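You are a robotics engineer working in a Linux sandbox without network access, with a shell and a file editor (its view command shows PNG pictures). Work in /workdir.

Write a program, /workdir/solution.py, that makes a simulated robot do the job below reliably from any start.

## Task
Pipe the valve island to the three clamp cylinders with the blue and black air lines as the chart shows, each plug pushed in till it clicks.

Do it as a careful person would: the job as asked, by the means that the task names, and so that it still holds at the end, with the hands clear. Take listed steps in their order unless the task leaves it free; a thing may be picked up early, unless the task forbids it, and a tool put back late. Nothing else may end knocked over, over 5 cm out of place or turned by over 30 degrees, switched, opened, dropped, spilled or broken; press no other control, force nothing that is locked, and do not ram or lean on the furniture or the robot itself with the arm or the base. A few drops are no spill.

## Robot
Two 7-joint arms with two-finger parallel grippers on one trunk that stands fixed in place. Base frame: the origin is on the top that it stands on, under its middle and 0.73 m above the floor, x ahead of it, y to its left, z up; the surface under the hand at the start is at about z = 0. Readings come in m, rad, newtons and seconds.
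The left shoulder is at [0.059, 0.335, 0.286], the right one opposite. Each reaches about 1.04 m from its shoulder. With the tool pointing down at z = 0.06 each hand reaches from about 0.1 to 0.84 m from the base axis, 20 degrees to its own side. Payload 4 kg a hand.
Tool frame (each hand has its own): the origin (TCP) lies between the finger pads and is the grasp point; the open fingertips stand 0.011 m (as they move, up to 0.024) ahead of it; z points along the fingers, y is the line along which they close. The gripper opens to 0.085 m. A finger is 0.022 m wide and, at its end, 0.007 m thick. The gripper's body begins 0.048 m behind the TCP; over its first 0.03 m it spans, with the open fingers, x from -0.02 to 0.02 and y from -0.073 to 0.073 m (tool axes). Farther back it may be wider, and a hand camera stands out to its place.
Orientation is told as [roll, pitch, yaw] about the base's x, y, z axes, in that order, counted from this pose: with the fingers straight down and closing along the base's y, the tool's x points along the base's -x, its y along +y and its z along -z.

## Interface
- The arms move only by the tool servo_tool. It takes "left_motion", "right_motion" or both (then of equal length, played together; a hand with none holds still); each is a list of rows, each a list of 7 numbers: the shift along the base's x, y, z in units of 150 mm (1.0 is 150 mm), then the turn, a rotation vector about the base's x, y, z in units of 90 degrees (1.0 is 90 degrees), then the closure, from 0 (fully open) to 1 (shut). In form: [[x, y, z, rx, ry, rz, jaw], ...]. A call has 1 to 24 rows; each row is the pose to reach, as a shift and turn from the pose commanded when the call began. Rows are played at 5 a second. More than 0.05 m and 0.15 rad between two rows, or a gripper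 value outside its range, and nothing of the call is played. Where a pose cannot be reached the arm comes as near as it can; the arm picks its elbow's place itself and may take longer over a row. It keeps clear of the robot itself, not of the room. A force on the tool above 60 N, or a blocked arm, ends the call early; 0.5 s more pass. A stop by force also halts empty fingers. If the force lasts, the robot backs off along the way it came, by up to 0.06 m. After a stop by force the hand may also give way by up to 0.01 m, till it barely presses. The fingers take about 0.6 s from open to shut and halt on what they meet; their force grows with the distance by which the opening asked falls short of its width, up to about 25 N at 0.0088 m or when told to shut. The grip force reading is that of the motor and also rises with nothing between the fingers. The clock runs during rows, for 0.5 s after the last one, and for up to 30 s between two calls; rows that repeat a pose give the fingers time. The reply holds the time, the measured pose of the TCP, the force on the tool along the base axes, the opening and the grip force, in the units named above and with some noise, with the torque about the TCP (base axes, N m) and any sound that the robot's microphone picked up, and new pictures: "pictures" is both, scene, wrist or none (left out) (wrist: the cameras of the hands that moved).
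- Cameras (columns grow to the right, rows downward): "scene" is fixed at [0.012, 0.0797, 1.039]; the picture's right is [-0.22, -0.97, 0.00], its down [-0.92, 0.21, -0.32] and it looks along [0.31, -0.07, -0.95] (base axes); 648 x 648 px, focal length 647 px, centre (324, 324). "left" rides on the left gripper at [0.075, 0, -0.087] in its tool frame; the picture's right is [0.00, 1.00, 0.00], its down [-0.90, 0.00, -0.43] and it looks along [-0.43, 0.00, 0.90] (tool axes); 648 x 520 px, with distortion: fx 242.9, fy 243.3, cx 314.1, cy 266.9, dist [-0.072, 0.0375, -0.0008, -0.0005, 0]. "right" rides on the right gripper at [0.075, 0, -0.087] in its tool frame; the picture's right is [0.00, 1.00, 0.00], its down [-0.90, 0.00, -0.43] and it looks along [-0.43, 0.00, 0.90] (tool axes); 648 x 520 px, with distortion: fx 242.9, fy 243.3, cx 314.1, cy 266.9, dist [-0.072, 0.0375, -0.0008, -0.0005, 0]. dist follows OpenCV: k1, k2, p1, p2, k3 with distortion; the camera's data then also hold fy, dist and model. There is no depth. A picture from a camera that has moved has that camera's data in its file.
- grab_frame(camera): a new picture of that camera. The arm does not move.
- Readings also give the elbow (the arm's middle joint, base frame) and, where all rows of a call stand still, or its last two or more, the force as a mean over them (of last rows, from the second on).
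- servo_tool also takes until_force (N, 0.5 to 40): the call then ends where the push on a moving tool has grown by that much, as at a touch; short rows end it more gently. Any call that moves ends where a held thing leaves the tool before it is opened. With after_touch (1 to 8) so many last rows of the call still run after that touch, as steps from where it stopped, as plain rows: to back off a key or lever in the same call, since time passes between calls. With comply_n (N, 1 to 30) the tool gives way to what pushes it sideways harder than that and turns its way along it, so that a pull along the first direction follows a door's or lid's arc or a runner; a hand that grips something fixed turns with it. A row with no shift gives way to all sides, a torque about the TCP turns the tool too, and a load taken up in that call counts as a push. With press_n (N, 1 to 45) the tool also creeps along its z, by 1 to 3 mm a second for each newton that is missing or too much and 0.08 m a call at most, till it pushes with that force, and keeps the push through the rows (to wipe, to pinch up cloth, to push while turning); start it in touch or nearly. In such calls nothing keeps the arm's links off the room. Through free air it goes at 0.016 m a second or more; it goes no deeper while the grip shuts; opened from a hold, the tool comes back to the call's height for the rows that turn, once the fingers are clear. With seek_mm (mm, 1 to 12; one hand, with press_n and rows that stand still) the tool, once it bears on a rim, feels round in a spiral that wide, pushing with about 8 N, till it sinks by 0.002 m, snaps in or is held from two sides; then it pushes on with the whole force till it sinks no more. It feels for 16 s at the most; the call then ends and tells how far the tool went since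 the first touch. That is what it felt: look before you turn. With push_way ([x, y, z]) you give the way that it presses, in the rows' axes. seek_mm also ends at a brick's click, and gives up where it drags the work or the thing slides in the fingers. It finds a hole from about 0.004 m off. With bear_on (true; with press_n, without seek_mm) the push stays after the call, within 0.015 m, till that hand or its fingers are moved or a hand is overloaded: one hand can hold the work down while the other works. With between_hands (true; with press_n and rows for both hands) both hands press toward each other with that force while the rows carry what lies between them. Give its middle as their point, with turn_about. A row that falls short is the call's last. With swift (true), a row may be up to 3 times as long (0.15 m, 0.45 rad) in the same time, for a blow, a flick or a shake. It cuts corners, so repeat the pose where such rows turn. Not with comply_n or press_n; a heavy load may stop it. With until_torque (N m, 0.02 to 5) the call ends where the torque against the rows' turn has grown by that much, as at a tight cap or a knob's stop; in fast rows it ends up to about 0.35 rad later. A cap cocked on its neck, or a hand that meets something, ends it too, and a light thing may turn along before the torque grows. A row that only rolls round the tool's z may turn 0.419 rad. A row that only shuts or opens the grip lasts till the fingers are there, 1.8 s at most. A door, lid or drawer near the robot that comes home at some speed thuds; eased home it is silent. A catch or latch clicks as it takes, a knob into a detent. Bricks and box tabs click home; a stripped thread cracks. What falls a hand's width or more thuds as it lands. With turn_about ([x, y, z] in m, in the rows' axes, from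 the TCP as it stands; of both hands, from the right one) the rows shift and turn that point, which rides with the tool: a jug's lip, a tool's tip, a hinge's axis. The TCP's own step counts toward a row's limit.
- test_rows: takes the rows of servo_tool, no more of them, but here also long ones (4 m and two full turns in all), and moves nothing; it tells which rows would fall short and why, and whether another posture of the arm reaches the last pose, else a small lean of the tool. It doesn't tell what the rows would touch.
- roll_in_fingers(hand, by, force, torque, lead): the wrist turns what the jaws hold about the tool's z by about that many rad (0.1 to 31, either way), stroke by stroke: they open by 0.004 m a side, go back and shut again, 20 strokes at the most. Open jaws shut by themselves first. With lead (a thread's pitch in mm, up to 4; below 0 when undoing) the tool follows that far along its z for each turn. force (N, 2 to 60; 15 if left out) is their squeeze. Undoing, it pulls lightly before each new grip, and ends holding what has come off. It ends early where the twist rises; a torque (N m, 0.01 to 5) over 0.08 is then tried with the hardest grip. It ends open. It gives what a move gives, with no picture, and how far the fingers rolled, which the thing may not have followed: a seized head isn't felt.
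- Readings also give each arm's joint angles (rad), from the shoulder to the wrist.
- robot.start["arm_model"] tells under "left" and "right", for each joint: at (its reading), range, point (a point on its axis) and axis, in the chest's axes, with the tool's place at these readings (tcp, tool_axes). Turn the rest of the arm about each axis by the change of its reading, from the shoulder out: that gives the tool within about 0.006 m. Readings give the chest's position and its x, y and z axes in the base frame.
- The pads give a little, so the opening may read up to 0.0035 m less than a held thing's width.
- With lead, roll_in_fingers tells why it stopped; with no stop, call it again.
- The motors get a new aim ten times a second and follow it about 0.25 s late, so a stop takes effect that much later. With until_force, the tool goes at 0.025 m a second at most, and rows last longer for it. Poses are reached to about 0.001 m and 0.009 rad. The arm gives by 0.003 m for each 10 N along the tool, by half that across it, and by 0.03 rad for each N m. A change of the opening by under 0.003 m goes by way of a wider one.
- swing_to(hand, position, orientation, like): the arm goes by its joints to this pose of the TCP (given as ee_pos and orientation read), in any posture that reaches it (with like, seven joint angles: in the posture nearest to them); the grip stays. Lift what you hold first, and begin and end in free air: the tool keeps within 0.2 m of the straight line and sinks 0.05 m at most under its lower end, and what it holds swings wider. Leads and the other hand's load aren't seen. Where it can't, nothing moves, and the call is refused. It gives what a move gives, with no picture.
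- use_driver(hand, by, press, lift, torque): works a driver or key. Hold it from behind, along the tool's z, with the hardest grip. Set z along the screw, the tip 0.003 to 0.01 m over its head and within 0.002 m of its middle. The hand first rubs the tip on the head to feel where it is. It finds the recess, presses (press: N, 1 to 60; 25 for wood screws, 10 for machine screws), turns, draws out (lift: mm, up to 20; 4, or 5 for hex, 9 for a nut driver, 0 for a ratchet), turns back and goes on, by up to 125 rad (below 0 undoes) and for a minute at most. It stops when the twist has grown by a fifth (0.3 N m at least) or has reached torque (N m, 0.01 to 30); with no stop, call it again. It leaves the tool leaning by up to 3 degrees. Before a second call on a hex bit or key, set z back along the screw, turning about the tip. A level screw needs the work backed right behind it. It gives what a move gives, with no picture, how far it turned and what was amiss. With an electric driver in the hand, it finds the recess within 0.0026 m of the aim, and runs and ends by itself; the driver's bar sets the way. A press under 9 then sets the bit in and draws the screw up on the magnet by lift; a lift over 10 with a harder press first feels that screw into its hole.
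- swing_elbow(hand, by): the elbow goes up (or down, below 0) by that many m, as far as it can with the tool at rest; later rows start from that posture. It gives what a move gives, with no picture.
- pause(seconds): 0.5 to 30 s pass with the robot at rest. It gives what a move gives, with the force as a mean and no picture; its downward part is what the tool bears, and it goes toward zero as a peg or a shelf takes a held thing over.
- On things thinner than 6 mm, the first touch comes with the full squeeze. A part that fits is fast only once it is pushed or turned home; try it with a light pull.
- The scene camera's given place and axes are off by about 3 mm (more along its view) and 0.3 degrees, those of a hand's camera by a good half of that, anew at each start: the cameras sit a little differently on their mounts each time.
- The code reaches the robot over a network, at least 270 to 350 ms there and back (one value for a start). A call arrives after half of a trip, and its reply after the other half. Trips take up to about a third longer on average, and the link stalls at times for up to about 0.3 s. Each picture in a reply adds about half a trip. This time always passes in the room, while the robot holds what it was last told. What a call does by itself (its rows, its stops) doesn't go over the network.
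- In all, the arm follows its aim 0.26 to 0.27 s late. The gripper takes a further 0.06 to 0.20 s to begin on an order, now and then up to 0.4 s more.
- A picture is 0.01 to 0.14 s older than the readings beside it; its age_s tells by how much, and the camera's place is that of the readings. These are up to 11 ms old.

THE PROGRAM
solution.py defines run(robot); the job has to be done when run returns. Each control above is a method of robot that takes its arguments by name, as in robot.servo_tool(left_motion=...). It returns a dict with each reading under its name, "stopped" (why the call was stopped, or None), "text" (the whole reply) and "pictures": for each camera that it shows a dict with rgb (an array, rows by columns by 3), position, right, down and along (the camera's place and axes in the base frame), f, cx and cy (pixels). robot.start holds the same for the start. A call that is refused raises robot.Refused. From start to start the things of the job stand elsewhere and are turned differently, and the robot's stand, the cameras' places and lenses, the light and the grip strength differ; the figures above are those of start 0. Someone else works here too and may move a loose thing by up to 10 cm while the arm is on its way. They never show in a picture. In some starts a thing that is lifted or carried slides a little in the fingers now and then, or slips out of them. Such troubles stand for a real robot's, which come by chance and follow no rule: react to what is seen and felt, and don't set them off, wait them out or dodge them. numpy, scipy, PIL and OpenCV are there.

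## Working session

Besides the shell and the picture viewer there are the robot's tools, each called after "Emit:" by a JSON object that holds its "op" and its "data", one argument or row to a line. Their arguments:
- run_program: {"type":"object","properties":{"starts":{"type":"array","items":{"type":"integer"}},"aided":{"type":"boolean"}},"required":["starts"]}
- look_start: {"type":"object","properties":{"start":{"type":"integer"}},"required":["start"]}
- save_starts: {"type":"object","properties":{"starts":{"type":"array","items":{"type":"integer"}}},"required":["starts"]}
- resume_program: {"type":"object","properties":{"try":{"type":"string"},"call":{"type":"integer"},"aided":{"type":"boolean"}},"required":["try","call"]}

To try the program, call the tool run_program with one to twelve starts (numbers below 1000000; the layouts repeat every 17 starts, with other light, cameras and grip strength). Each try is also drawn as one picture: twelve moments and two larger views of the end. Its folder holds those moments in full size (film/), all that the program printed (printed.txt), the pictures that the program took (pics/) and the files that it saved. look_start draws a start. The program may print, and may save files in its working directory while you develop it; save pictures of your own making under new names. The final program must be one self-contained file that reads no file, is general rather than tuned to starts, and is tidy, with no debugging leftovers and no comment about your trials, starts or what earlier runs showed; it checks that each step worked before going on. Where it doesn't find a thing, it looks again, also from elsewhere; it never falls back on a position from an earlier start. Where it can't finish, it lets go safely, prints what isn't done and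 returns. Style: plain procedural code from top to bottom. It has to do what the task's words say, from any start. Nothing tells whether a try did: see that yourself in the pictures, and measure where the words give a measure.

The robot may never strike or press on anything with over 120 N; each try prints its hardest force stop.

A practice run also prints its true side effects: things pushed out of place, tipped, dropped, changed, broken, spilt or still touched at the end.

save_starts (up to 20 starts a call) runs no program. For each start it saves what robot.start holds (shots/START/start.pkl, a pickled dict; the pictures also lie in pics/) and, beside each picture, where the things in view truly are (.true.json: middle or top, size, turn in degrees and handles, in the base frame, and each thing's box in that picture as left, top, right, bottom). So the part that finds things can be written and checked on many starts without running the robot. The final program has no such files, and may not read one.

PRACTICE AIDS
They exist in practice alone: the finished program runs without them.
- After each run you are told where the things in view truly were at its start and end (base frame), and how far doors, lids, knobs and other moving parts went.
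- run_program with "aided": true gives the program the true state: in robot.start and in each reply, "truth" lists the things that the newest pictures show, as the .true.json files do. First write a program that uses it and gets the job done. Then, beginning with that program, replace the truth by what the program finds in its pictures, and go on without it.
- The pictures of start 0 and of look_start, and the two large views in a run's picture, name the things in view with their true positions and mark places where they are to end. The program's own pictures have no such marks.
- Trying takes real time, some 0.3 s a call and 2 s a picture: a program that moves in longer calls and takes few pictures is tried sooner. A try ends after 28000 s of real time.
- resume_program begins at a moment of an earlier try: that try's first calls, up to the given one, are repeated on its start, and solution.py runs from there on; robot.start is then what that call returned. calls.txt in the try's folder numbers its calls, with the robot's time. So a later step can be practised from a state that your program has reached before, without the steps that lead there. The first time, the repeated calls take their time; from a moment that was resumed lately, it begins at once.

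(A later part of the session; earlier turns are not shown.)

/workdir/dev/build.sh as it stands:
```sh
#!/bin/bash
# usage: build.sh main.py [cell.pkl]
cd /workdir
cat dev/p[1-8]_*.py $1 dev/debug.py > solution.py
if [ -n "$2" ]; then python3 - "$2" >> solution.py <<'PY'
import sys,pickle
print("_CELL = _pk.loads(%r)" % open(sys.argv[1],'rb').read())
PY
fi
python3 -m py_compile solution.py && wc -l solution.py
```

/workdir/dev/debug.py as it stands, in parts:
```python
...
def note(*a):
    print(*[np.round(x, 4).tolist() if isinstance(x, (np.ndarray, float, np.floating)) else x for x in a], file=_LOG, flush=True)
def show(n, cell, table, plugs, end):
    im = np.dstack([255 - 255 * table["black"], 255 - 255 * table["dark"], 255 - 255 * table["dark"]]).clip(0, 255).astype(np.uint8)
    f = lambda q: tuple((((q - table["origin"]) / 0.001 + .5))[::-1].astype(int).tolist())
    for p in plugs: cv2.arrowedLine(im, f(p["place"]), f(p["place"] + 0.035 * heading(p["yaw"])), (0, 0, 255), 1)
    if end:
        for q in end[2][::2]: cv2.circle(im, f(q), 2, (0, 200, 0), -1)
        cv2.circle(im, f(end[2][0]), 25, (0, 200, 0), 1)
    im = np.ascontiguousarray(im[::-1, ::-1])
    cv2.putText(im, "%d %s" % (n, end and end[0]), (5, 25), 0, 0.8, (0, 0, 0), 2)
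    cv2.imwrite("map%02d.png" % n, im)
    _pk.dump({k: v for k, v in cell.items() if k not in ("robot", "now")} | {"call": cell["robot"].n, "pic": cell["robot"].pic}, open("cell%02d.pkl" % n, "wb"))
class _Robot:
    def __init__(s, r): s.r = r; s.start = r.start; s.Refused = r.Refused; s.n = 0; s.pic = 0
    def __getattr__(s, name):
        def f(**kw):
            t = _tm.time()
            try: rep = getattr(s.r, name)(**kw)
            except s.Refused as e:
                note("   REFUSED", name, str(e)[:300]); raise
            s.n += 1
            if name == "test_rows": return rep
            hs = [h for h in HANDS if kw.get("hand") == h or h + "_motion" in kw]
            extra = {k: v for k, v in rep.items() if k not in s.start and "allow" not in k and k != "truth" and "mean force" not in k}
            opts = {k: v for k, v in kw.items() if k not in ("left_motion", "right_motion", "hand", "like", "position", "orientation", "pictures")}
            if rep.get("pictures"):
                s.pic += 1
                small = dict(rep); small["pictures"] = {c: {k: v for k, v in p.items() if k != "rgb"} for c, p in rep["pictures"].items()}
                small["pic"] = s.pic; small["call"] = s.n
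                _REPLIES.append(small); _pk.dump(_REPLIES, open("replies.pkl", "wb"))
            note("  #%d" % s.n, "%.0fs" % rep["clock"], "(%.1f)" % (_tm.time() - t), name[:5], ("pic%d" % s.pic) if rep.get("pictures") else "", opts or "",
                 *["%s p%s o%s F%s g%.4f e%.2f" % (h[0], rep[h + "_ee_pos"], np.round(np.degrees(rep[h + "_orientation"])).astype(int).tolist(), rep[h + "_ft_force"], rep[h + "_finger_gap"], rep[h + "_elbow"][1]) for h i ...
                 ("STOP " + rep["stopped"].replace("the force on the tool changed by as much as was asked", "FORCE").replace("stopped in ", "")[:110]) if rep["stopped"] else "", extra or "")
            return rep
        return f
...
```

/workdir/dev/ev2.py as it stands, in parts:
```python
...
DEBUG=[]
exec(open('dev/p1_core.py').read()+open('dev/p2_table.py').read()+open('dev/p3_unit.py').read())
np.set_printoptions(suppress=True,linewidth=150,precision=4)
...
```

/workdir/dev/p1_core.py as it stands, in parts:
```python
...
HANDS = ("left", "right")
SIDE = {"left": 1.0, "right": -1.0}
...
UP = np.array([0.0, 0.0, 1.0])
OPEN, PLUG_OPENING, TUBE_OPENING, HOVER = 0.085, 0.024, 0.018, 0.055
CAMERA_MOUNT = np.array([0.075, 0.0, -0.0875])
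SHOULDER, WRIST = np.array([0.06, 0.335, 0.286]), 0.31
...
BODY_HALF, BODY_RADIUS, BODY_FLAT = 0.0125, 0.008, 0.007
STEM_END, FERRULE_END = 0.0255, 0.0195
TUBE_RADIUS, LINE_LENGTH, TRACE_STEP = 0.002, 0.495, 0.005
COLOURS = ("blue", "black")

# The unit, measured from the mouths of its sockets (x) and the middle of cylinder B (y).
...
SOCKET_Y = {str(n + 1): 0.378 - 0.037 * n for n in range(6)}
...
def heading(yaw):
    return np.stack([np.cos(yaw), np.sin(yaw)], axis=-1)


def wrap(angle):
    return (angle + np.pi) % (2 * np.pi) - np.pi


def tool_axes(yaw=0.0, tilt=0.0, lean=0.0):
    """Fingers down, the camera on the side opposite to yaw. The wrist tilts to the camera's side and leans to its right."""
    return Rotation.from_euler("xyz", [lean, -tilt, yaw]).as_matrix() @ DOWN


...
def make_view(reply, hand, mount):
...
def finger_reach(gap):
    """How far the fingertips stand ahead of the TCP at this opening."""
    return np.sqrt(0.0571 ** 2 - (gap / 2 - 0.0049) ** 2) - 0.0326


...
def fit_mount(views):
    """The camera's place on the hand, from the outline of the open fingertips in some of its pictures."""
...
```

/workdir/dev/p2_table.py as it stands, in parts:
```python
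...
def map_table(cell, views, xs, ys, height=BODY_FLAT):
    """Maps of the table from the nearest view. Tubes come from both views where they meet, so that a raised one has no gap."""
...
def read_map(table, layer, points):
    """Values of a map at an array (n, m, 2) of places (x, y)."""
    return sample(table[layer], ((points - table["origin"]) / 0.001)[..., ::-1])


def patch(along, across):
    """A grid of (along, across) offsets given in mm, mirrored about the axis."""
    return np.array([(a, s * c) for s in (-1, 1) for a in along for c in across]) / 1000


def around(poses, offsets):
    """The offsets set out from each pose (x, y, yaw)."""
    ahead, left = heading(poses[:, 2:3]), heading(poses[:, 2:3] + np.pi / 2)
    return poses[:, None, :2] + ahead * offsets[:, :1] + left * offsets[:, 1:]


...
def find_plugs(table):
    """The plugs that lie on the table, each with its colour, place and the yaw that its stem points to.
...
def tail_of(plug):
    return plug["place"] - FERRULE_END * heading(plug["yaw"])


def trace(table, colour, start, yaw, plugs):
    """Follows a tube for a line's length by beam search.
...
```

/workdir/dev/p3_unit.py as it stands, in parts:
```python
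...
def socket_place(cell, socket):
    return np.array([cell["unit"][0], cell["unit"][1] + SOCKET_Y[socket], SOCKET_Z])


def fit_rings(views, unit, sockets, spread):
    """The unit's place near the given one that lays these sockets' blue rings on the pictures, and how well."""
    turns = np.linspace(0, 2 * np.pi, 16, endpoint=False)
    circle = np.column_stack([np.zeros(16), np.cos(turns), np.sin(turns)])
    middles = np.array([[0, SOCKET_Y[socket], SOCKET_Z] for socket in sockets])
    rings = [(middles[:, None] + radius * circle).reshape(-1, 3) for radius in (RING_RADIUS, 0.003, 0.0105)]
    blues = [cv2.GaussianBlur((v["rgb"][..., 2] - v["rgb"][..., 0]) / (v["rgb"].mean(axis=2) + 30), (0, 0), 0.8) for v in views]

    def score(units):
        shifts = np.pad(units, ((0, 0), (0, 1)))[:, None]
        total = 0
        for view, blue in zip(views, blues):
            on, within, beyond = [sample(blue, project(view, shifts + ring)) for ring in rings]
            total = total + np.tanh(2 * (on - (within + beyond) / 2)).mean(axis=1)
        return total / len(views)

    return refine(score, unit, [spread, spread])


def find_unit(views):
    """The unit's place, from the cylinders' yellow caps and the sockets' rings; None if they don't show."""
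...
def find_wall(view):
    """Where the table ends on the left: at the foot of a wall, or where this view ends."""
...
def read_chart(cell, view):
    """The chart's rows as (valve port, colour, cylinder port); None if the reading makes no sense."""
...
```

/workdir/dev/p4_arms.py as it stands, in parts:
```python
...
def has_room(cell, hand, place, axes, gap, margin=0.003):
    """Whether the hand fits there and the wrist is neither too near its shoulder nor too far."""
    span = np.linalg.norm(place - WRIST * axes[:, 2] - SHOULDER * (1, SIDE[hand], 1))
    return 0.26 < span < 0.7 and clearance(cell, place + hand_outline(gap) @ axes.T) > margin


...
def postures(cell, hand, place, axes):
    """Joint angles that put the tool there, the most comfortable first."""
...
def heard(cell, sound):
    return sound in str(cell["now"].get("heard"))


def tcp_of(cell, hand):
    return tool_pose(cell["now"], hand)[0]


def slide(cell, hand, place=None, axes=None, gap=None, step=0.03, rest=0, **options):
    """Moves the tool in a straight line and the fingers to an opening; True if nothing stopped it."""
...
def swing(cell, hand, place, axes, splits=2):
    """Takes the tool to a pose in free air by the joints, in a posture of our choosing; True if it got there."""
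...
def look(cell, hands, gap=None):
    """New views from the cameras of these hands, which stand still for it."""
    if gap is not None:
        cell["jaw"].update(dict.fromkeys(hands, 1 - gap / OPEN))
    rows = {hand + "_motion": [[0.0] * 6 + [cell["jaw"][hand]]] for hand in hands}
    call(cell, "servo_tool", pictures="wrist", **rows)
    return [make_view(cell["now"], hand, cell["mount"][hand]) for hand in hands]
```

```bash
cd /workdir; cp dev/p5_job.py dev/old_p5.txt; python3 - <<'EOF'
import re
s=open('dev/p1_core.py').read()
s=s.replace('''STEM_END, FERRULE_END = 0.0255, 0.0195
''','''STEM_END, FERRULE_END = 0.0255, 0.0195
GRIP_BACK = 0.0035  # gripped this far behind its middle, it clicks before the fingers meet the socket
PLAIN_FIT = 0.3
''')
open('dev/p1_core.py','w').write(s)
s=open('dev/p3_unit.py').read()
s=s.replace('''def fit_rings(''','''def root_of(cell, socket):
    """Where the tube leaves a plug that sits in this socket."""
    return socket_place(cell, socket) - (BODY_HALF + FERRULE_END, 0, 0)


def fit_rings(''')
open('dev/p3_unit.py','w').write(s)
EOF
cat > dev/p5_pick.py <<'EOF'


def make_way(cell, hand, place):
    """Moves the other hand aside if it stands near this place."""
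    other = HANDS[1 - HANDS.index(hand)]
    if SIDE[hand] * (place[1] - tcp_of(cell, other)[1]) < 0.22:
        aside = min(place[1] - 0.28 * SIDE[hand], cell["wall"] - 0.14)
        swing(cell, other, np.array([0.33, aside, 0.36]), tool_axes(0.9 * SIDE[other]))


def lookout(cell, hand, shift=0.0):
    """The pose from which a hand's camera sees its half of the table."""
    x, y = cell["unit"] + (-0.17, 0.15 + 0.21 * SIDE[hand]) + shift
    return np.array([x, y, 0.32]), tool_axes(0.14 * SIDE[hand])


def look_out(cell, shift=0.0):
    """Takes both hands to their lookouts, the one that stands aside last, and gives their views."""
    for hand in sorted(HANDS, key=lambda h: SIDE[h] * (tcp_of(cell, h)[1] - cell["unit"][1] - 0.15)):
        place, axes = lookout(cell, hand, shift)
        if np.linalg.norm(tcp_of(cell, hand) - place) > 0.005 and not swing(cell, hand, place, axes):
            slide(cell, hand, tcp_of(cell, hand) + (0, 0, 0.06))
            swing(cell, hand, place, axes)
    return look(cell, HANDS, OPEN)


# ---------------------------------------------------------------- picking and placing

def grip_place(place, axes, height):
    """The TCP that puts a thing whose axis lies at this place and height between the pads, the tips just off the table."""
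    rise = finger_reach(0.016) * -axes[2, 2] + 0.011 * abs(axes[2, 0]) + 0.001
    along = -0.016 * axes[2, 0]
    return np.r_[place, height] - axes @ (along, 0, (height - rise - along * axes[2, 0]) / axes[2, 2])


def can_grip(cell, hand, place, axes, gap):
    """Whether the hand may work at this place on the table: on its side of the cell, with room and in reach."""
    across = place[1] - cell["unit"][1]
    return ((across > -0.02 if hand == "left" else across < 0.28) and has_room(cell, hand, place, axes, gap)
            and has_room(cell, hand, place + HOVER * UP, axes, gap))


def plug_grip(plug):
    axes = tool_axes(plug["yaw"])
    return grip_place(plug["place"] - GRIP_BACK * heading(plug["yaw"]), axes, BODY_FLAT), axes


def clutter(table, plug, across=(12, 15, 18)):
    """How much lies this many mm beside a plug, where the fingers go down."""
    beside = read_map(table, "dark", around(np.r_[plug["place"], plug["yaw"]][None], patch(range(-15, 13, 3), across)))
    return float((beside - 0.15).clip(0).mean())


def setbacks(cell, place, radius=0.03):
    """How often something was tried in vain at this place."""
    return sum(np.linalg.norm(place - earlier) < radius for earlier in cell["setbacks"])


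def lower_and_shut(cell, hand, place, axes):
    """Goes down over a thing and shuts the fingers; gives their opening, or 0 if the way down was barred."""
    slide(cell, hand, place + 0.014 * UP, axes)
    if not slide(cell, hand, place, step=0.004, until_force=9):
        slide(cell, hand, tcp_of(cell, hand) + 0.001 * UP)
    if tcp_of(cell, hand)[2] > place[2] + 0.0055:
        return 0
    slide(cell, hand, gap=0)
    return cell["now"][hand + "_finger_gap"]


def let_go(cell, hand):
    slide(cell, hand, gap=PLUG_OPENING + 0.002)
    slide(cell, hand, tcp_of(cell, hand) + 0.08 * UP)


def holds_plug(cell, hand):
    return 0.0125 < cell["now"][hand + "_finger_gap"] < 0.0185


def look_closely(cell, hand, plug):
    """The plug as seen from just above it; None if it isn't there."""
    x, y = plug["place"]
    table = map_table(cell, look(cell, [hand], PLUG_OPENING), (x - 0.08, x + 0.08), (y - 0.08, y + 0.08))
    near = [p for p in find_plugs(table) if p["colour"] == plug["colour"]
            and np.linalg.norm(p["place"] - plug["place"]) < 0.015 and abs(wrap(p["yaw"] - plug["yaw"])) < 0.7]
    note("close look", [(np.round((p["place"] - plug["place"]) * 1000, 1).tolist(), round(np.degrees(wrap(p["yaw"] - plug["yaw"]))), round(p["fit"], 2)) for p in near])
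    return near[0] if near else None


def pick_plug(cell, hand, plug):
    """Takes a plug from the table with its stem pointing away from the camera. Gives the pose of the grip, or None."""
    place, axes = plug_grip(plug)
    make_way(cell, hand, place)
    plug = swing(cell, hand, place + HOVER * UP, axes) and look_closely(cell, hand, plug)
    if not plug or not has_room(cell, hand, *plug_grip(plug), PLUG_OPENING, margin=0.001):
        return None
    place, axes = plug_grip(plug)
    if lower_and_shut(cell, hand, place, axes) and holds_plug(cell, hand):
        place = tcp_of(cell, hand)
        slide(cell, hand, place + 0.07 * UP)
        if holds_plug(cell, hand):
            return place, axes
    let_go(cell, hand)
    return None


def lay_down(cell, hand, place, axes):
    if holds_plug(cell, hand) and swing(cell, hand, place + HOVER * UP, axes):
        slide(cell, hand, place + 0.002 * UP, step=0.01, until_force=9)
    let_go(cell, hand)


def within_line(cell, anchor, place, length=LINE_LENGTH):
    """Whether so much of a line that hangs from anchor, if any, reaches this place with some slack."""
    return anchor is None or np.linalg.norm(place - root_of(cell, anchor)[:2]) < length - 0.03


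def bare_spot(cell, table, hand, plug, anchor):
    """The plug as it would lie on a bare spot nearby, where this hand can grip it afresh."""
    shifts, spots = np.arange(-0.12, 0.121, 0.015), [(np.inf, plug)]
    for shift in itertools.product(shifts, shifts):
        spot = dict(plug, place=plug["place"] + shift, yaw=1.3 * SIDE[hand])
        if within_line(cell, anchor, spot["place"]) and can_grip(cell, hand, *plug_grip(spot), PLUG_OPENING + 0.03):
            cost = np.linalg.norm(shift) + 0.5 * SIDE[hand] * shift[1] + 0.1 * setbacks(cell, spot["place"])
            spots.append((cost + 10 * clutter(table, spot, range(0, 28, 3)), spot))
    return min(spots, key=lambda spot: spot[0])[1]


def pinch_points(cell, table, path):
    """Ways to pinch this tube, the best first, as (length of tube to the plug, hand, TCP, axes). The path starts at the plug."""
    ways, off_tube = [], np.cumsum(read_map(table, "dark", path[None])[0] < 0.15)
    for n in range(4, min(len(path) - 6, np.sum(off_tube < 6)), 2):
        along = path[n - 2] - path[n + 2]
        yaw = np.arctan2(along[1], along[0])
        beside = read_map(table, "dark", around(np.r_[path[n], yaw][None], patch(range(-12, 13, 3), (7, 10, 13, 16))))
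        cost = 3 * abs(n * TRACE_STEP - 0.04) + 3 * beside.mean() + 0.5 * beside.max() + 0.4 * setbacks(cell, path[n], 0.02)
        for hand, flip, tilt in itertools.product(HANDS, (0, np.pi), (0, 0.25, -0.25, 0.5, -0.5)):
            turn = wrap(yaw + flip)
            axes = tool_axes(turn, tilt)
            place = grip_place(path[n], axes, TUBE_RADIUS)
            if SIDE[hand] * turn > 0 and can_grip(cell, hand, place, axes, TUBE_OPENING):
                far = 0.3 * np.linalg.norm(place - SHOULDER * (1, SIDE[hand], 1))
                ways.append((cost + 0.5 * abs(tilt) + far, n * TRACE_STEP, hand, place, axes))
    return [way[1:] for way in sorted(ways, key=lambda way: way[0])]


def drag_goal(cell, table, path, way, for_hand, anchor):
    """Where to take the pinched tube so that its plug trails to a clear spot that for_hand can grip."""
    length, hand, place, axes = way
    home = np.array([cell["unit"][0] - 0.125, np.clip(SIDE[for_hand] * (path[0, 1] - cell["unit"][1] - 0.15), 0.05, 0.3)])
    home[1] = cell["unit"][1] + 0.15 + SIDE[for_hand] * home[1]
    held_yaw, goals = np.arctan2(-axes[1, 0], -axes[0, 0]), []
    for spot in itertools.product(np.arange(0.18, cell["unit"][0] - 0.05, 0.025), place[1] + np.arange(-0.3, 0.31, 0.03)):
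        to_plug = path[0] - spot
        yaw, span = np.arctan2(to_plug[1], to_plug[0]), np.linalg.norm(to_plug)
        plug = {"place": spot + heading(yaw) * (min(length, span) + FERRULE_END), "yaw": yaw}
        turn = np.clip(wrap(2 * (yaw - held_yaw)) / 2, -0.6, 0.6)
        end = np.r_[spot, place[2]], Rotation.from_euler("z", turn).as_matrix() @ axes
        if (np.linalg.norm(spot - place[:2]) > 0.04 and within_line(cell, anchor, spot, LINE_LENGTH - length)
                and can_grip(cell, hand, *end, TUBE_OPENING)):
            cost = (np.linalg.norm(plug["place"] - home) + 0.2 * np.linalg.norm(spot - home) + 0.3 * clutter(table, plug)
                    + 0.05 * abs(wrap(yaw - SIDE[for_hand] * np.pi / 2))
                    + 0.2 * (not can_grip(cell, for_hand, *plug_grip(plug), PLUG_OPENING + 0.02)))
            goals.append((cost, end))
    return min(goals, key=lambda goal: goal[0])[1] if goals else None


def drag_clear(cell, table, path, for_hand, anchor):
    """Pinches a tube and gently draws its plug to where it can be gripped. The path starts at the plug."""
    for way in pinch_points(cell, table, path)[:12]:
        _, hand, place, axes = way
        goal = drag_goal(cell, table, path, way, for_hand, anchor)
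        if goal is None or not (postures(cell, hand, place, axes) and postures(cell, hand, *goal)):
            continue
        note("drag", hand, way[0], place, "to", goal[0])
        cell["setbacks"].append(place[:2])
        make_way(cell, hand, min(place, goal[0], key=lambda p: SIDE[hand] * p[1]))
        if swing(cell, hand, place + HOVER * UP, axes):
            slide(cell, hand, gap=TUBE_OPENING)
            if 0.001 < lower_and_shut(cell, hand, place, axes) < 0.0095:
                slide(cell, hand, place + 0.02 * UP)
                slide(cell, hand, goal[0] + 0.02 * UP, goal[1], step=0.015, until_force=4)
            let_go(cell, hand)
        return
EOF
cat > dev/p6_plug.py <<'EOF'


# ---------------------------------------------------------------- plugging in

def hand_for(socket):
    return "left" if socket.isdigit() else "right"


def pulls_taut(cell, hand, anchor):
    """Whether the held plug is on the line that hangs from anchor: drawn away from there, that line gets taut."""
    root = root_of(cell, anchor) + 0.018 * UP
    for slant in (0.15, 0.25, 0.35, 0.45):
        away = np.array([-np.sin(slant), SIDE[hand] * np.cos(slant), 0.06])
        axes = tool_axes(np.arctan2(away[1], away[0]))
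        start, end = root + (LINE_LENGTH - 0.04) * away, root + (LINE_LENGTH + 0.05) * away
        if has_room(cell, hand, end, axes, 0.016, 0.02) and postures(cell, hand, end, axes) and swing(cell, hand, start, axes):
            taut = not slide(cell, hand, end, step=0.004, until_force=3)
            note("taut", np.linalg.norm(tcp_of(cell, hand) - root), taut)
            slide(cell, hand, start)
            return taut
    return None


def line_up(cell, hand, place):
    """Brings the TCP to within a hair of this place across the sockets' axis."""
    for _ in range(3):
        if np.abs(tcp_of(cell, hand) - place)[1:].max() > 0.0007:
            slide(cell, hand, place)


def push(cell, hand):
    """Pushes the held plug ahead till it is stopped; True if it clicked."""
    slide(cell, hand, tcp_of(cell, hand) + (0.044, 0, 0), step=0.002, until_force=18)
    return heard(cell, "snap")


def push_home(cell, hand, place):
    """Takes a fresh grip at this place on a plug that sits in its socket and pushes; True if it clicked."""
    slide(cell, hand, gap=PLUG_OPENING)
    slide(cell, hand, place, tool_axes(), step=0.02)
    slide(cell, hand, gap=0)
    return holds_plug(cell, hand) and push(cell, hand)


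def plug_in(cell, hand, socket, hang):
    """Puts the held plug, whose axis is hang below the TCP, into a socket; True if it clicked."""
    mouth = socket_place(cell, socket) + hang * UP
    before = mouth - (STEM_END + GRIP_BACK + 0.008, 0, 0)
    make_way(cell, hand, mouth)
    if not (swing(cell, hand, before + (-0.025, 0, 0.05), tool_axes()) and holds_plug(cell, hand)):
        return False
    slide(cell, hand, before, tool_axes(), step=0.02)
    unit, fit = fit_rings(look(cell, [hand]), cell["unit"], [socket], 0.005)
    note("ring", (unit - cell["unit"]) * 1000, fit)
    if fit > 0.3:
        mouth[1] = before[1] = unit[1] + SOCKET_Y[socket]
    line_up(cell, hand, before)
    clicked = holds_plug(cell, hand) and push(cell, hand)
    note("depth", (tcp_of(cell, hand) - mouth) * 1000, clicked)
    if not clicked and holds_plug(cell, hand) and tcp_of(cell, hand)[0] < mouth[0] - 0.021:
        slide(cell, hand, press_n=16, seek_mm=5, push_way=[1, 0, 0])
        clicked = heard(cell, "snap")
        note("seek depth", (tcp_of(cell, hand) - mouth) * 1000, clicked)
    for _ in range(2):
        if not clicked and holds_plug(cell, hand) and tcp_of(cell, hand)[0] > mouth[0] - 0.021:
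            clicked = push_home(cell, hand, mouth - (0.0215, 0, 0))
            note("home depth", (tcp_of(cell, hand) - mouth) * 1000, clicked)
    if not clicked:
        slide(cell, hand, before, step=0.01)
        slide(cell, hand, before + (-0.025, 0, 0.05))
    return clicked


def check_sockets(cell):
    """After a pop: feels for each fitted plug and pushes it home again, and notes the sockets that are empty."""
    cell["popped"] = False
    for socket in sorted(cell["plugged"], key=SOCKET_Y.get):
        hand, place = hand_for(socket), socket_place(cell, socket) + (-0.0215, 0, 0.0185)
        make_way(cell, hand, place)
        if swing(cell, hand, place + (-0.01, 0, 0.07), tool_axes()):
            push_home(cell, hand, place)
            if not holds_plug(cell, hand):
                cell["plugged"].remove(socket)
            let_go(cell, hand)


def fit_end(cell, table, end):
    """Plugs one end of a line into its socket, or else moves it to where it can be gripped better."""
    socket, anchor, plug = end["socket"], end["anchor"], end["plug"]
    hand, tried = hand_for(socket), setbacks(cell, end["place"])
    cell["setbacks"].append(end["place"])
    if not end["ready"] or tried % 3 == 2:
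        drag_clear(cell, table, end["path"], hand, anchor)
        return
    grip = pick_plug(cell, hand, plug)
    if grip is None:
        return
    if anchor and not end["sure"] and pulls_taut(cell, hand, anchor) is False:
        cell["strangers"] += [plug["place"]] * holds_plug(cell, hand)
        lay_down(cell, hand, *grip)
        return
    cell["begun"] = end["leaves"]
    if plug_in(cell, hand, socket, grip[0][2] - BODY_FLAT):
        cell["plugged"].add(socket)
        cell["setbacks"], cell["strangers"] = [], []
        let_go(cell, hand)
    else:
        lay_down(cell, hand, *plug_grip(bare_spot(cell, table, hand, plug, anchor)))
EOF
cat > dev/p7_plan.py <<'EOF'


# ---------------------------------------------------------------- what to do next

def on_table_map(view, point):
    """Where a raised point shows on this view's map of the table."""
    ray = point - view["position"]
    return (view["position"] + ray * (BODY_FLAT - view["position"][2]) / ray[2])[:2]


def among(place, places):
    return any(np.linalg.norm(place - other) < 0.02 for other in places)


def follow(table, plug, plugs):
    """Traces the tube from a plug to the others of its colour."""
    others = [other for other in plugs if other["colour"] == plug["colour"] and not among(other["place"], [plug["place"]])]
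    return trace(table, plug["colour"], tail_of(plug), plug["yaw"] + np.pi, others)


def other_places(plugs, colour, places):
    """Where the plain plugs of this colour lie, but for those at the given places."""
    found = list(places)
    for plug in plugs:
        if plug["colour"] == colour and plug["fit"] > PLAIN_FIT and not among(plug["place"], found):
            found.append(plug["place"])
    return found[len(places):]


def doubt(cell, plug):
    return 0.5 * setbacks(cell, plug["place"]) + 12 * max(0, PLAIN_FIT + 0.03 - plug["fit"])


def describe_end(cell, socket, anchor, plug, path):
    return {"socket": socket, "anchor": anchor, "plug": plug, "path": path, "place": plug["place"] if plug else path[0],
            "ready": bool(plug) and can_grip(cell, hand_for(socket), *plug_grip(plug), PLUG_OPENING)}


def first_end(cell, table, plugs, rows):
    """The best end to begin a new line with: lines near the unit first, before others hang over them.

    An end that can't be gripped goes before its mate, so that it is drawn clear while the line is still loose."""
    options = []
    for plug in plugs:
        row = next((row for row in rows if row[1] == plug["colour"]), None)
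        if row is None:
            continue
        (score, path, mate), *rest = follow(table, plug, plugs)
        far = mate["place"] if mate else path[-1]
        end = describe_end(cell, row[0] if plug["place"][1] > far[1] else row[2], None, plug, path)
        rival = max([s for s, _, other in rest if other and not among(other["place"], [far])], default=-99)
        end["leaves"] = {"near": far, "others": other_places(plugs, plug["colour"], [plug["place"], far]),
                         "sure": bool(mate) and score > -22 and score > rival + 8}
        pull = np.linalg.norm(far - root_of(cell, end["socket"])[:2]) - 0.44
        cost = (-6 * path[:, 0].mean() - 0.35 * (not end["ready"]) + doubt(cell, plug) + min(clutter(table, plug), 0.1)
                + max(0, pull) + 0.03 * max(0, -score - 20))
        options.append((cost, end, score, rival))
    options.sort(key=lambda option: option[0])
    note("first end", [(round(float(o[0]), 2), o[1]["socket"], np.round(o[1]["place"], 3).tolist(), round(o[1]["plug"]["fit"], 2), o[1]["ready"], round(o[2]), round(o[3])) for o in options[:3]])
    return options[0][1] if options else None


def second_end(cell, views, table, plugs, colour, anchor, socket):
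    """The loose end of the line that hangs from anchor: the plug that belongs to no other line."""
    begun, plugs = cell["begun"], [plug for plug in plugs if plug["colour"] == colour]
    loose = sum(c == colour and s not in cell["plugged"] for valve, c, port in cell["chart"] for s in (valve, port))
    calm = len(begun["others"]) == loose - 1 and all(among(other, [p["place"] for p in plugs]) for other in begun["others"])
    root = on_table_map(views[HANDS.index(hand_for(anchor))], root_of(cell, anchor))
    end = describe_end(cell, socket, anchor, None, trace(table, colour, root, np.pi, [])[0][1][::-1])
    options = [(3.5 + setbacks(cell, end["place"]), end, 0)]
    for plug in plugs:
        score, path, mate = follow(table, plug, plugs)[0]
        end, known = describe_end(cell, socket, anchor, plug, path), among(plug["place"], begun["others"])
        end["sure"] = loose == 1 or (begun["sure"] and calm and not known)
        end["leaves"] = {"near": plug["place"], "others": other_places(plugs, colour, [plug["place"]]), "sure": True}
        cost = (known + 4 * min(np.linalg.norm(plug["place"] - begun["near"]), 0.25) + 0.03 * bool(mate) * max(0, score + 35)
                + doubt(cell, plug) + 2 * sum(among(plug["place"], [place]) for place in cell["strangers"])
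                + 3 * (not within_line(cell, anchor, plug["place"], LINE_LENGTH + 0.07)))
        options.append((cost, end, score))
    options.sort(key=lambda option: option[0])
    note("second end", anchor, socket, "calm", calm, begun["sure"], [(round(float(o[0]), 2), np.round(o[1]["place"], 3).tolist(), o[1]["plug"] and round(o[1]["plug"]["fit"], 2), o[1]["ready"], o[1].get("sure"), round(o[2])) for o in options[:3]])
    return options[0][1]


def next_end(cell, views):
    """Maps the table and picks the end to work on: that of a half-fitted line, or else one of a new line."""
    x, y = cell["unit"]
    table = map_table(cell, views, (0.07, x + 0.1), (y - 0.5, cell["wall"]))
    seated = [on_table_map(views[HANDS.index(hand_for(s))], socket_place(cell, s) - (0.02, 0, 0)) for s in cell["plugged"]]
    plugs = [plug for plug in find_plugs(table) if not among(plug["place"], seated)]
    for valve, colour, cylinder in cell["chart"]:
        for anchor, socket in ((valve, cylinder), (cylinder, valve)):
            if anchor in cell["plugged"] and socket not in cell["plugged"]:
                return table, plugs, second_end(cell, views, table, plugs, colour, anchor, socket)
    rows = [row for row in cell["chart"] if row[0] not in cell["plugged"]]
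    return table, plugs, first_end(cell, table, plugs, sorted(rows, key=lambda row: SOCKET_Y[row[0]] - SOCKET_Y[row[2]]))


def get_bearings(cell):
    """Finds the wall and the unit, checks the cameras' mounts and reads the chart; True if all that worked."""
    seen = [[make_view(cell["now"], hand, CAMERA_MOUNT) for hand in HANDS]]
    cell["wall"], cell["unit"] = find_wall(seen[0][0]), find_unit(seen[0])
    x, y = cell["unit"]
    swing(cell, "left", *lookout(cell, "left"))
    swing(cell, "right", np.array([x - 0.04, y + 0.02, 0.36]), tool_axes(0, 0.6))
    seen.append(look(cell, HANDS))
    seen.append(look_out(cell))
    for hand, views in zip(HANDS, zip(*seen)):
        cell["mount"][hand] = fit_mount(views)
    views = [make_view(cell["now"], hand, cell["mount"][hand]) for hand in HANDS]
    cell["unit"] = find_unit(views)
    cell["chart"] = read_chart(cell, seen[1][1])
    note("bearings", cell["unit"], cell["wall"], cell["chart"] is not None, [np.round((cell["mount"][h] - CAMERA_MOUNT) * 1000, 1).tolist() for h in HANDS])
    return cell["chart"] is not None
EOF
rm dev/p5_job.py
cat > dev/main.py <<'EOF'


def run(robot):
    cell = {"robot": robot, "now": robot.start, "arms": robot.start.get("arm_model"), "jaw": dict.fromkeys(HANDS, 0.0),
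            "mount": dict.fromkeys(HANDS, CAMERA_MOUNT), "plugged": set(), "popped": False, "setbacks": [], "strangers": []}
    if "_CELL" in globals():
        cell.update(_CELL)
    elif not get_bearings(cell):
        return
    idle = 0
    for n in range(40):
        if cell["popped"]:
            check_sockets(cell)
        views = look_out(cell)
        table, plugs, end = next_end(cell, views)
        show(n, cell, table, plugs, end)
        if len(cell["plugged"]) == 12 or idle > 5:
            break
        count = len(cell["plugged"])
        if end:
            fit_end(cell, table, end)
        idle = 0 if len(cell["plugged"]) > count else idle + 1
        note("=== round", n, "socket", end and end["socket"], "OK" if idle == 0 else "--")
    print("plugged", len(cell["plugged"]), "rounds", n)
    verdict(cell)
EOF
python3 - <<'EOF'
s=open('/workdir/dev/debug.py').read()
s=s.replace('end[2][::2]','end["path"][::2]').replace('f(end[2][0])','f(end["place"])').replace('end and end[0]','end and end["socket"]')
s=s.replace('class _Robot:','''def verdict(cell):
    things = cell["now"].get("truth") or []
    out = []
    for t in things:
        if "line" in t["name"]: out.append([t["name"][:5]])
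        elif "plug" in t["name"] and out:
            s = min(SOCKET_Y, key=lambda s: np.linalg.norm(socket_place(cell, s) - t["centre"]))
            out[-1].append(s if np.linalg.norm(socket_place(cell, s) - t["centre"]) < 0.012 else "-")
    good = [sorted(o[1:]) in [sorted([v, p]) for v, c, p in cell["chart"] if c in o[0]] for o in out if len(o) == 3]
    if things: print("lines right", sum(good), "of", len(good), "" if all(good) else out)
class _Robot:''')
s=s.replace('''and "mean force" not in k}''','''and "mean force" not in k and not k.startswith("stopped")}''').replace('[:110]) if','[:60]) if')
s=s.replace('''        def f(**kw):''','''        def f(**kw):
            import builtins''').replace("\n            import builtins","")
open('/workdir/dev/debug.py','w').write(s)
EOF
dev/build.sh dev/main.py
```

```text
1002 solution.py
```

Emit:
{"op": "run_program", "data": {
  "starts": [0,1,3,7],
  "aided": true
}}

```text
start 0: the program ran to its end; ended at 487 s after 147 calls; force stops 0; side effects: none; picture: runs/017_start0/film.png
truly, at the start (base frame, m): blue air line middle [0.194, -0.091, 0.003]; blue air plug middle [0.232, 0.176, 0.007], turned -8.0 degrees; blue air plug middle [0.155, -0.358, 0.007], turned 172.0 degrees; black air line middle [0.389, 0.07, 0.003]; black air plug middle [0.321, 0.33, 0.007], turned 12.0 degrees; black air plug middle [0.438, -0.193, 0.007], turned -180.0 degrees; black air line middle [0.278, -0.044, 0.003]; black air plug middle [0.293, 0.226, 0.007], turned 2.0 degrees; black air plug middle [0.267, -0.313, 0.007], turned 177.0 degrees; blue air line middle [0.384, 0.067, 0.003]; blue air plug middle [0.392, 0.33, 0.007], turned 16.0 degrees; blue air plug middle [0.326, -0.194, 0.007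], turned 164.0 degrees; black air line middle [0.303, 0.013, 0.003]; black air plug middle [0.229, 0.272, 0.007], turned 11.0 degrees; black air plug middle [0.369, -0.248, 0.007], turned -164.0 degrees; blue air line middle [0.403, -0.074, 0.004]
truly, at the end (base frame, m): blue air line middle [0.194, -0.091, 0.003]; blue air plug middle [0.232, 0.176, 0.007], turned -8.0 degrees; blue air plug middle [0.155, -0.358, 0.007], turned 172.0 degrees; black air line middle [0.343, -0.009, 0.012]; black air plug middle [0.47, 0.02, 0.042], turned -90.0 degrees; black air plug middle [0.412, -0.202, 0.007], turned -143.0 degrees; black air line middle [0.315, -0.088, 0.005]; black air plug middle [0.289, 0.173, 0.007], turned -7.0 degrees; black air plug middle [0.346, -0.342, 0.007], turned 157.0 degrees; blue air line middle [0.345, 0.026, 0.019]; blue air plug middle [0.47, 0.131, 0.042], turned -90.0 degrees; blue air plug middle [0.47, -0.067, 0.042], turned -90.0 degrees; black air line middle [0.311, 0.017, 0.003]; black air plug middle [0.299, 0.281, 0.007], turned 10.0 degrees; black air plug middle [0.395, -0.231, 0.007], turned -148.0 degrees; blue air line middle [0.326, -0.082, 0.005]
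plugged 3 rounds 13
lines right 1 of 5 [['blue ', '-', '-'], ['black', '6', '-'], ['black', '-', '-'], ['blue ', '3', 'A OUT'], ['black', '-', '-'], ['blue ']]

start 1: the program ran to its end; ended at 551 s after 224 calls; force stops 0; side effects: none; picture: runs/017_start1/film.png
truly, at the start (base frame, m): blue air line middle [0.263, 0.043, 0.003]; blue air plug middle [0.218, 0.292, 0.007], turned 32.0 degrees; blue air plug middle [0.239, -0.216, 0.007], turned -170.0 degrees; black air line middle [0.33, 0.086, 0.003]; black air plug middle [0.334, 0.356, 0.007], turned 0.0 degrees; black air plug middle [0.327, -0.184, 0.007], turned 179.0 degrees; black air line middle [0.248, -0.064, 0.003]; black air plug middle [0.194, 0.199, 0.007], turned 8.0 degrees; black air plug middle [0.301, -0.328, 0.007], turned -169.0 degrees; blue air line middle [0.387, 0.039, 0.004]; blue air plug middle [0.286, 0.284, 0.007], turned 42.0 degrees; blue air plug middle [0.47, -0.216, 0.007], turned -154.0 degrees; black air line middle [0.364, -0.082, 0.003]; black air plug middle [0.371, 0.188, 0.007], turned -1.0 degrees; black air plug middle [0.368, -0.352, 0.007], turned -179.0 degrees; blue air line middle [0.437, -0.028, 0.003]
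truly, at the end (base frame, m): blue air line middle [0.238, 0.049, 0.004]; blue air plug middle [0.218, 0.309, 0.007], turned 27.0 degrees; blue air plug middle [0.238, -0.218, 0.007], turned -171.0 degrees; black air line middle [0.32, 0.084, 0.003]; black air plug middle [0.333, 0.353, 0.007], turned -1.0 degrees; black air plug middle [0.327, -0.185, 0.007], turned -171.0 degrees; black air line middle [0.241, -0.065, 0.003]; black air plug middle [0.194, 0.201, 0.007], turned 8.0 degrees; black air plug middle [0.301, -0.328, 0.007], turned -169.0 degrees; blue air line middle [0.299, 0.071, 0.004]; blue air plug middle [0.321, 0.305, 0.007], turned -23.0 degrees; blue air plug middle [0.427, -0.125, 0.007], turned -151.0 degrees; black air line middle [0.394, -0.023, 0.019]; black air plug middle [0.462, 0.014, 0.019], turned 146.0 degrees; black air plug middle [0.469, -0.191, 0.042], turned -91.0 degrees; blue air line middle [0.373, -0.012, 0.014]
plugged 3 rounds 13
lines right 0 of 5 [['blue ', '-', '-'], ['black', '-', '-'], ['black', '-', '-'], ['blue ', '-', '-'], ['black', '-', 'B IN'], ['blue ']]

start 3: the program ran to its end; ended at 245 s after 95 calls; force stops 0; side effects: none; picture: runs/017_start3/film.png
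truly, at the start (base frame, m): blue air line middle [0.203, -0.008, 0.003]; blue air plug middle [0.2, 0.258, 0.007], turned -10.0 degrees; blue air plug middle [0.216, -0.276, 0.007], turned -179.0 degrees; black air line middle [0.246, 0.11, 0.003]; black air plug middle [0.219, 0.376, 0.007], turned 1.0 degrees; black air plug middle [0.276, -0.157, 0.007], turned -176.0 degrees; black air line middle [0.203, 0.095, 0.004]; black air plug middle [0.276, 0.355, 0.007], turned -13.0 degrees; black air plug middle [0.14, -0.167, 0.007], turned 165.0 degrees; blue air line middle [0.317, 0.02, 0.003]; blue air plug middle [0.302, 0.29, 0.007], turned 3.0 degrees; blue air plug middle [0.332, -0.249, 0.007], turned -177.0 degrees; black air line middle [0.46, 0.083, 0.003]; black air plug middle [0.464, 0.353, 0.007], turned -1.0 degrees; black air plug middle [0.454, -0.187, 0.007], turned 179.0 degrees; blue air line middle [0.417, 0.016, 0.003]
truly, at the end (base frame, m): blue air line middle [0.203, -0.008, 0.003]; blue air plug middle [0.2, 0.258, 0.007], turned -10.0 degrees; blue air plug middle [0.216, -0.276, 0.007], turned -179.0 degrees; black air line middle [0.244, 0.109, 0.003]; black air plug middle [0.219, 0.376, 0.007], turned 0.0 degrees; black air plug middle [0.276, -0.159, 0.007], turned -176.0 degrees; black air line middle [0.202, 0.095, 0.004]; black air plug middle [0.276, 0.355, 0.007], turned -13.0 degrees; black air plug middle [0.14, -0.167, 0.007], turned 165.0 degrees; blue air line middle [0.285, 0.058, 0.004]; blue air plug middle [0.364, 0.269, 0.007], turned -68.0 degrees; blue air plug middle [0.324, -0.202, 0.007], turned -173.0 degrees; black air line middle [0.456, 0.059, 0.003]; black air plug middle [0.462, 0.329, 0.007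], turned -1.0 degrees; black air plug middle [0.454, -0.211, 0.007], turned 178.0 degrees; blue air line middle [0.334, 0.091, 0.018]
plugged 2 rounds 12
lines right 0 of 5 [['blue ', '-', '-'], ['black', '-', '-'], ['black', '-', '-'], ['blue ', '-', '-'], ['black', '-', '-'], ['blue ']]

start 7: the program ran to its end; ended at 697 s after 260 calls; force stops 0; side effects: none; picture: runs/017_start7/film.png
truly, at the start (base frame, m): blue air line middle [0.135, 0.026, 0.003]; blue air plug middle [0.142, 0.296, 0.007], turned -2.0 degrees; blue air plug middle [0.128, -0.244, 0.007], turned 178.0 degrees; black air line middle [0.206, 0.081, 0.003]; black air plug middle [0.201, 0.351, 0.007], turned 1.0 degrees; black air plug middle [0.212, -0.189, 0.007], turned -179.0 degrees; black air line middle [0.27, -0.143, 0.003]; black air plug middle [0.25, 0.126, 0.007], turned 5.0 degrees; black air plug middle [0.292, -0.412, 0.007], turned -176.0 degrees; blue air line middle [0.393, -0.1, 0.003]; blue air plug middle [0.398, 0.17, 0.007], turned 0.0 degrees; blue air plug middle [0.387, -0.37, 0.007], turned 179.0 degrees; black air line middle [0.346, 0.05, 0.003]; black air plug middle [0.36, 0.319, 0.007], turned -3.0 degrees; black air plug middle [0.322, -0.217, 0.007], turned 170.0 degrees; blue air line middle [0.329, -0.023, 0.006]
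truly, at the end (base frame, m): blue air line middle [0.212, -0.023, 0.008]; blue air plug middle [0.268, 0.202, 0.008], turned 31.0 degrees; blue air plug middle [0.128, -0.26, 0.007], turned -172.0 degrees; black air line middle [0.314, 0.015, 0.018]; black air plug middle [0.42, 0.205, 0.042], turned -89.0 degrees; black air plug middle [0.42, -0.104, 0.042], turned -90.0 degrees; black air line middle [0.3, -0.156, 0.003]; black air plug middle [0.314, 0.104, 0.007], turned -27.0 degrees; black air plug middle [0.291, -0.419, 0.007], turned 157.0 degrees; blue air line middle [0.313, -0.012, 0.028]; blue air plug middle [0.42, 0.131, 0.042], turned 90.0 degrees; blue air plug middle [0.419, -0.067, 0.042], turned -90.0 degrees; black air line middle [0.349, -0.091, 0.02]; black air plug middle [0.42, 0.02, 0.042], turned -89.0 degrees; black air plug middle [0.42, -0.192, 0.042], turned -89.0 degrees; blue air line middle [0.307, -0.166, 0.005]
plugged 6 rounds 20
lines right 3 of 5 [['blue ', '-', '-'], ['black', '1', 'A IN'], ['black', '-', '-'], ['blue ', '3', 'A OUT'], ['black', '6', 'B IN'], ['blue ']]
```

```bash
cd /workdir; cat > dev/brief.sh <<'EOF'
#!/bin/bash
# the notes of a try without the calls
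grep -v "^  #" runs/$1/log.txt | grep -v "^unit fits\|^close look \[(\|^ring" | sed 's/np.float64//g' | cut -c1-${2:-200}
EOF
chmod +x dev/brief.sh; dev/brief.sh 017_start0; echo; dev/brief.sh 017_start3
```

```text
bearings [0.4753, -0.1719] 0.5267 True [[0.2, -0.3, 1.6], [2.0, -1.3, -1.3]]
first end [(-2.76, 'A OUT', [0.432, -0.331], 0.47, np.False_, -7, -44), (-2.58, 'B IN', [0.438, -0.185], 0.43, np.False_, -5, -35), (-2.35, '3', [0.368, 0.173], 0.37, np.True_, -7, -52)]
drag right 0.04 [0.4147, -0.2745, 0.0254] to [0.33, -0.2745, 0.0254]
=== round 0 socket A OUT --
first end [(-2.58, 'B IN', [0.438, -0.185], 0.41, np.False_, -6, -36), (-2.34, '3', [0.393, 0.325], 0.48, np.True_, -10, -16), (-2.32, '6', [0.321, 0.325], 0.45, np.True_, -5, -33)]
drag right 0.11 [0.4218, -0.057, 0.0254] to [0.255, -0.087, 0.0254]
=== round 1 socket B IN --
first end [(-2.2, '3', [0.393, 0.325], 0.47, np.True_, -8, -26), (-2.1, 'A OUT', [0.32, -0.186], 0.32, np.True_, -9, -58), (-2.01, 'B IN', [0.269, -0.307], 0.4, np.False_, -4, -11)]
depth [-14.657, -0.1006, -0.0] True
=== round 2 socket 3 OK
second end 3 A OUT calm True True [(0.06, [0.321, -0.202], 0.34, np.True_, True, -19), (1.1, [0.302, -0.035], 0.29, np.True_, True, -49), (1.58, [0.313, -0.131], 0.22, np.True_, True, -72)]
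depth [-13.957, -0.3649, 0.3] True
=== round 3 socket A OUT OK
first end [(-2.12, '6', [0.229, 0.266], 0.42, np.False_, -9, -9), (-2.02, 'B IN', [0.268, -0.307], 0.4, np.False_, -5, -10), (-1.93, '6', [0.326, 0.293], 0.37, np.True_, -9, -10)]
drag left 0.03 [0.2394, 0.2153, 0.0274] to [0.355, 0.2153, 0.0274]
=== round 4 socket 6 --
first end [(-2.0, 'B IN', [0.268, -0.307], 0.4, np.False_, -4, -17), (-2.0, '6', [0.326, 0.294], 0.39, np.True_, -9, -10), (-1.96, 'B IN', [0.406, -0.191], 0.45, np.True_, -8, -8)]
drag right 0.04 [0.2732, -0.2454, 0.0274] to [0.38, -0.2754, 0.0274]
=== round 5 socket B IN --
first end [(-1.93, '6', [0.326, 0.294], 0.37, np.True_, -7, -8), (-1.93, 'B IN', [0.408, -0.195], 0.48, np.True_, -6, -8), (-1.82, 'B IN', [0.383, -0.23], 0.33, np.True_, -7, -9)]
depth [-12.657, -0.1285, -0.3] True
=== round 6 socket 6 OK
second end 6 B IN calm False False [(0.11, [0.363, -0.205], 0.32, np.True_, np.False_, -79), (0.63, [0.34, -0.162], 0.29, np.True_, np.False_, -68), (0.63, [0.34, -0.162], 0.29, np.True_, np.False_, -
=== round 7 socket B IN --
second end 6 B IN calm False False [(0.83, [0.34, -0.169], 0.27, np.True_, np.False_, -68), (0.98, [0.319, -0.126], 0.28, np.True_, np.False_, -61), (0.98, [0.319, -0.126], 0.28, np.True_, np.False_, 
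=== round 8 socket B IN --
second end 6 B IN calm False False [(0.69, [0.315, -0.113], 0.31, np.True_, np.False_, -58), (0.69, [0.315, -0.113], 0.31, np.True_, np.False_, -26), (1.63, [0.344, -0.333], 0.24, np.True_, np.False_,
=== round 9 socket B IN --
second end 6 B IN calm False False [(0.77, [0.365, -0.202], 0.31, np.True_, np.False_, -80), (1.24, [0.339, -0.155], 0.29, np.True_, np.False_, -66), (1.24, [0.339, -0.155], 0.29, np.True_, np.False_,
=== round 10 socket B IN --
second end 6 B IN calm False False [(1.0, [0.342, -0.163], 0.3, np.True_, np.False_, -68), (1.0, [0.342, -0.163], 0.3, np.True_, np.False_, -21), (1.4, [0.335, -0.148], 0.28, np.True_, np.False_, -65)
=== round 11 socket B IN --
second end 6 B IN calm False False [(1.56, [0.334, -0.117], 0.27, np.True_, np.False_, -64), (1.56, [0.334, -0.117], 0.27, np.True_, np.False_, -25), (1.74, [0.33, -0.134], 0.25, np.True_, np.False_, 
close look []
=== round 12 socket B IN --
second end 6 B IN calm False False [(1.1, [0.345, -0.335], 0.28, np.True_, np.False_, -102), (1.74, [0.345, -0.335], 0.28, np.True_, np.False_, -14), (1.83, [0.298, 0.276], 0.36, np.False_, np.False_,

bearings [0.4758, -0.1245] 0.5734 True [[-1.4, 1.8, 4.0], [2.2, 1.8, -3.0]]
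first end [(-3.05, 'B IN', [0.452, -0.181], 0.36, np.False_, -8, -69), (-2.84, '3', [0.428, 0.278], 0.46, np.False_, -10, -34), (-2.74, '6', [0.464, 0.345], 0.38, np.True_, -7, -66)]
drag left 0.46 [0.4598, 0.2987, 0.0277] to [0.405, 0.0587, 0.0277]
=== round 0 socket B IN --
first end [(-2.84, '3', [0.427, 0.278], 0.41, np.False_, -9, -33), (-2.54, 'B IN', [0.452, -0.204], 0.35, np.False_, -5, -64), (-2.49, 'A OUT', [0.404, -0.248], 0.46, np.True_, -9, -48)]
drag left 0.04 [0.4241, 0.2186, 0.0254] to [0.305, 0.2486, 0.0254]
=== round 1 socket 3 --
first end [(-2.54, 'B IN', [0.452, -0.205], 0.36, np.False_, -5, -66), (-2.21, '6', [0.455, 0.32], 0.38, np.True_, -5, -66), (-2.05, 'A OUT', [0.402, -0.201], 0.45, np.True_, -7, -8)]
=== round 2 socket B IN --
first end [(-2.21, '6', [0.454, 0.32], 0.38, np.True_, -6, -66), (-2.05, '3', [0.327, 0.311], 0.42, np.True_, -8, -10), (-2.05, 'A OUT', [0.402, -0.201], 0.45, np.True_, -8, -8)]
=== round 3 socket 6 --
first end [(-2.05, 'A OUT', [0.402, -0.201], 0.45, np.True_, -8, -8), (-2.05, '3', [0.327, 0.312], 0.42, np.True_, -8, -10), (-2.04, 'B IN', [0.452, -0.205], 0.35, np.False_, -6, -65)]
depth [-13.3966, 0.1157, -0.0] True
=== round 4 socket A OUT OK
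second end A OUT 3 calm False False [(0.21, [0.329, 0.364], 0.47, np.True_, np.False_, -17), (1.06, [0.301, 0.282], 0.36, np.False_, np.False_, -5), (1.71, [0.289, 0.142], 0.25, np.True_, np.False_, -
depth [-14.8966, -0.0832, 0.3] True
=== round 5 socket 3 OK
first end [(-3.04, 'B IN', [0.452, -0.206], 0.36, np.False_, -7, -67), (-2.72, '6', [0.455, 0.321], 0.37, np.True_, -7, -67), (-2.05, '5', [0.297, 0.27], 0.4, np.False_, -7, -44)]
=== round 6 socket B IN --
first end [(-2.72, '6', [0.455, 0.321], 0.37, np.True_, -7, -67), (-2.54, 'B IN', [0.452, -0.206], 0.36, np.False_, -7, -67), (-2.05, '5', [0.297, 0.27], 0.4, np.False_, -6, -44)]
=== round 7 socket 6 --
first end [(-2.54, 'B IN', [0.452, -0.206], 0.36, np.False_, -7, -67), (-2.21, '6', [0.455, 0.321], 0.38, np.True_, -7, -67), (-2.05, '5', [0.297, 0.27], 0.39, np.False_, -5, -43)]
=== round 8 socket B IN --
first end [(-2.21, '6', [0.455, 0.321], 0.38, np.True_, -6, -67), (-2.05, '5', [0.297, 0.27], 0.39, np.False_, -5, -43), (-2.04, 'B IN', [0.452, -0.206], 0.36, np.False_, -7, -67)]
=== round 9 socket 6 --
first end [(-2.05, '5', [0.297, 0.27], 0.39, np.False_, -6, -44), (-2.04, 'B IN', [0.453, -0.206], 0.37, np.False_, -7, -67), (-1.72, '6', [0.455, 0.32], 0.37, np.True_, -7, -67)]
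drag left 0.04 [0.2711, 0.2137, 0.0274] to [0.405, 0.2437, 0.0274]
=== round 10 socket 5 --
first end [(-2.34, '5', [0.447, 0.289], 0.41, np.False_, -6, -45), (-2.05, 'B IN', [0.453, -0.206], 0.36, np.False_, -8, -68), (-1.99, 'C OUT', [0.323, -0.198], 0.36, np.True_, -7, -61)]
drag left 0.04 [0.4052, 0.2467, 0.0254] to [0.305, 0.2467, 0.0254]
=== round 11 socket 5 --
first end [(-2.05, 'B IN', [0.452, -0.206], 0.36, np.False_, -7, -69), (-1.72, '6', [0.461, 0.322], 0.38, np.True_, -6, -66), (-1.69, '5', [0.359, 0.265], 0.43, np.True_, -9, -49)]
```

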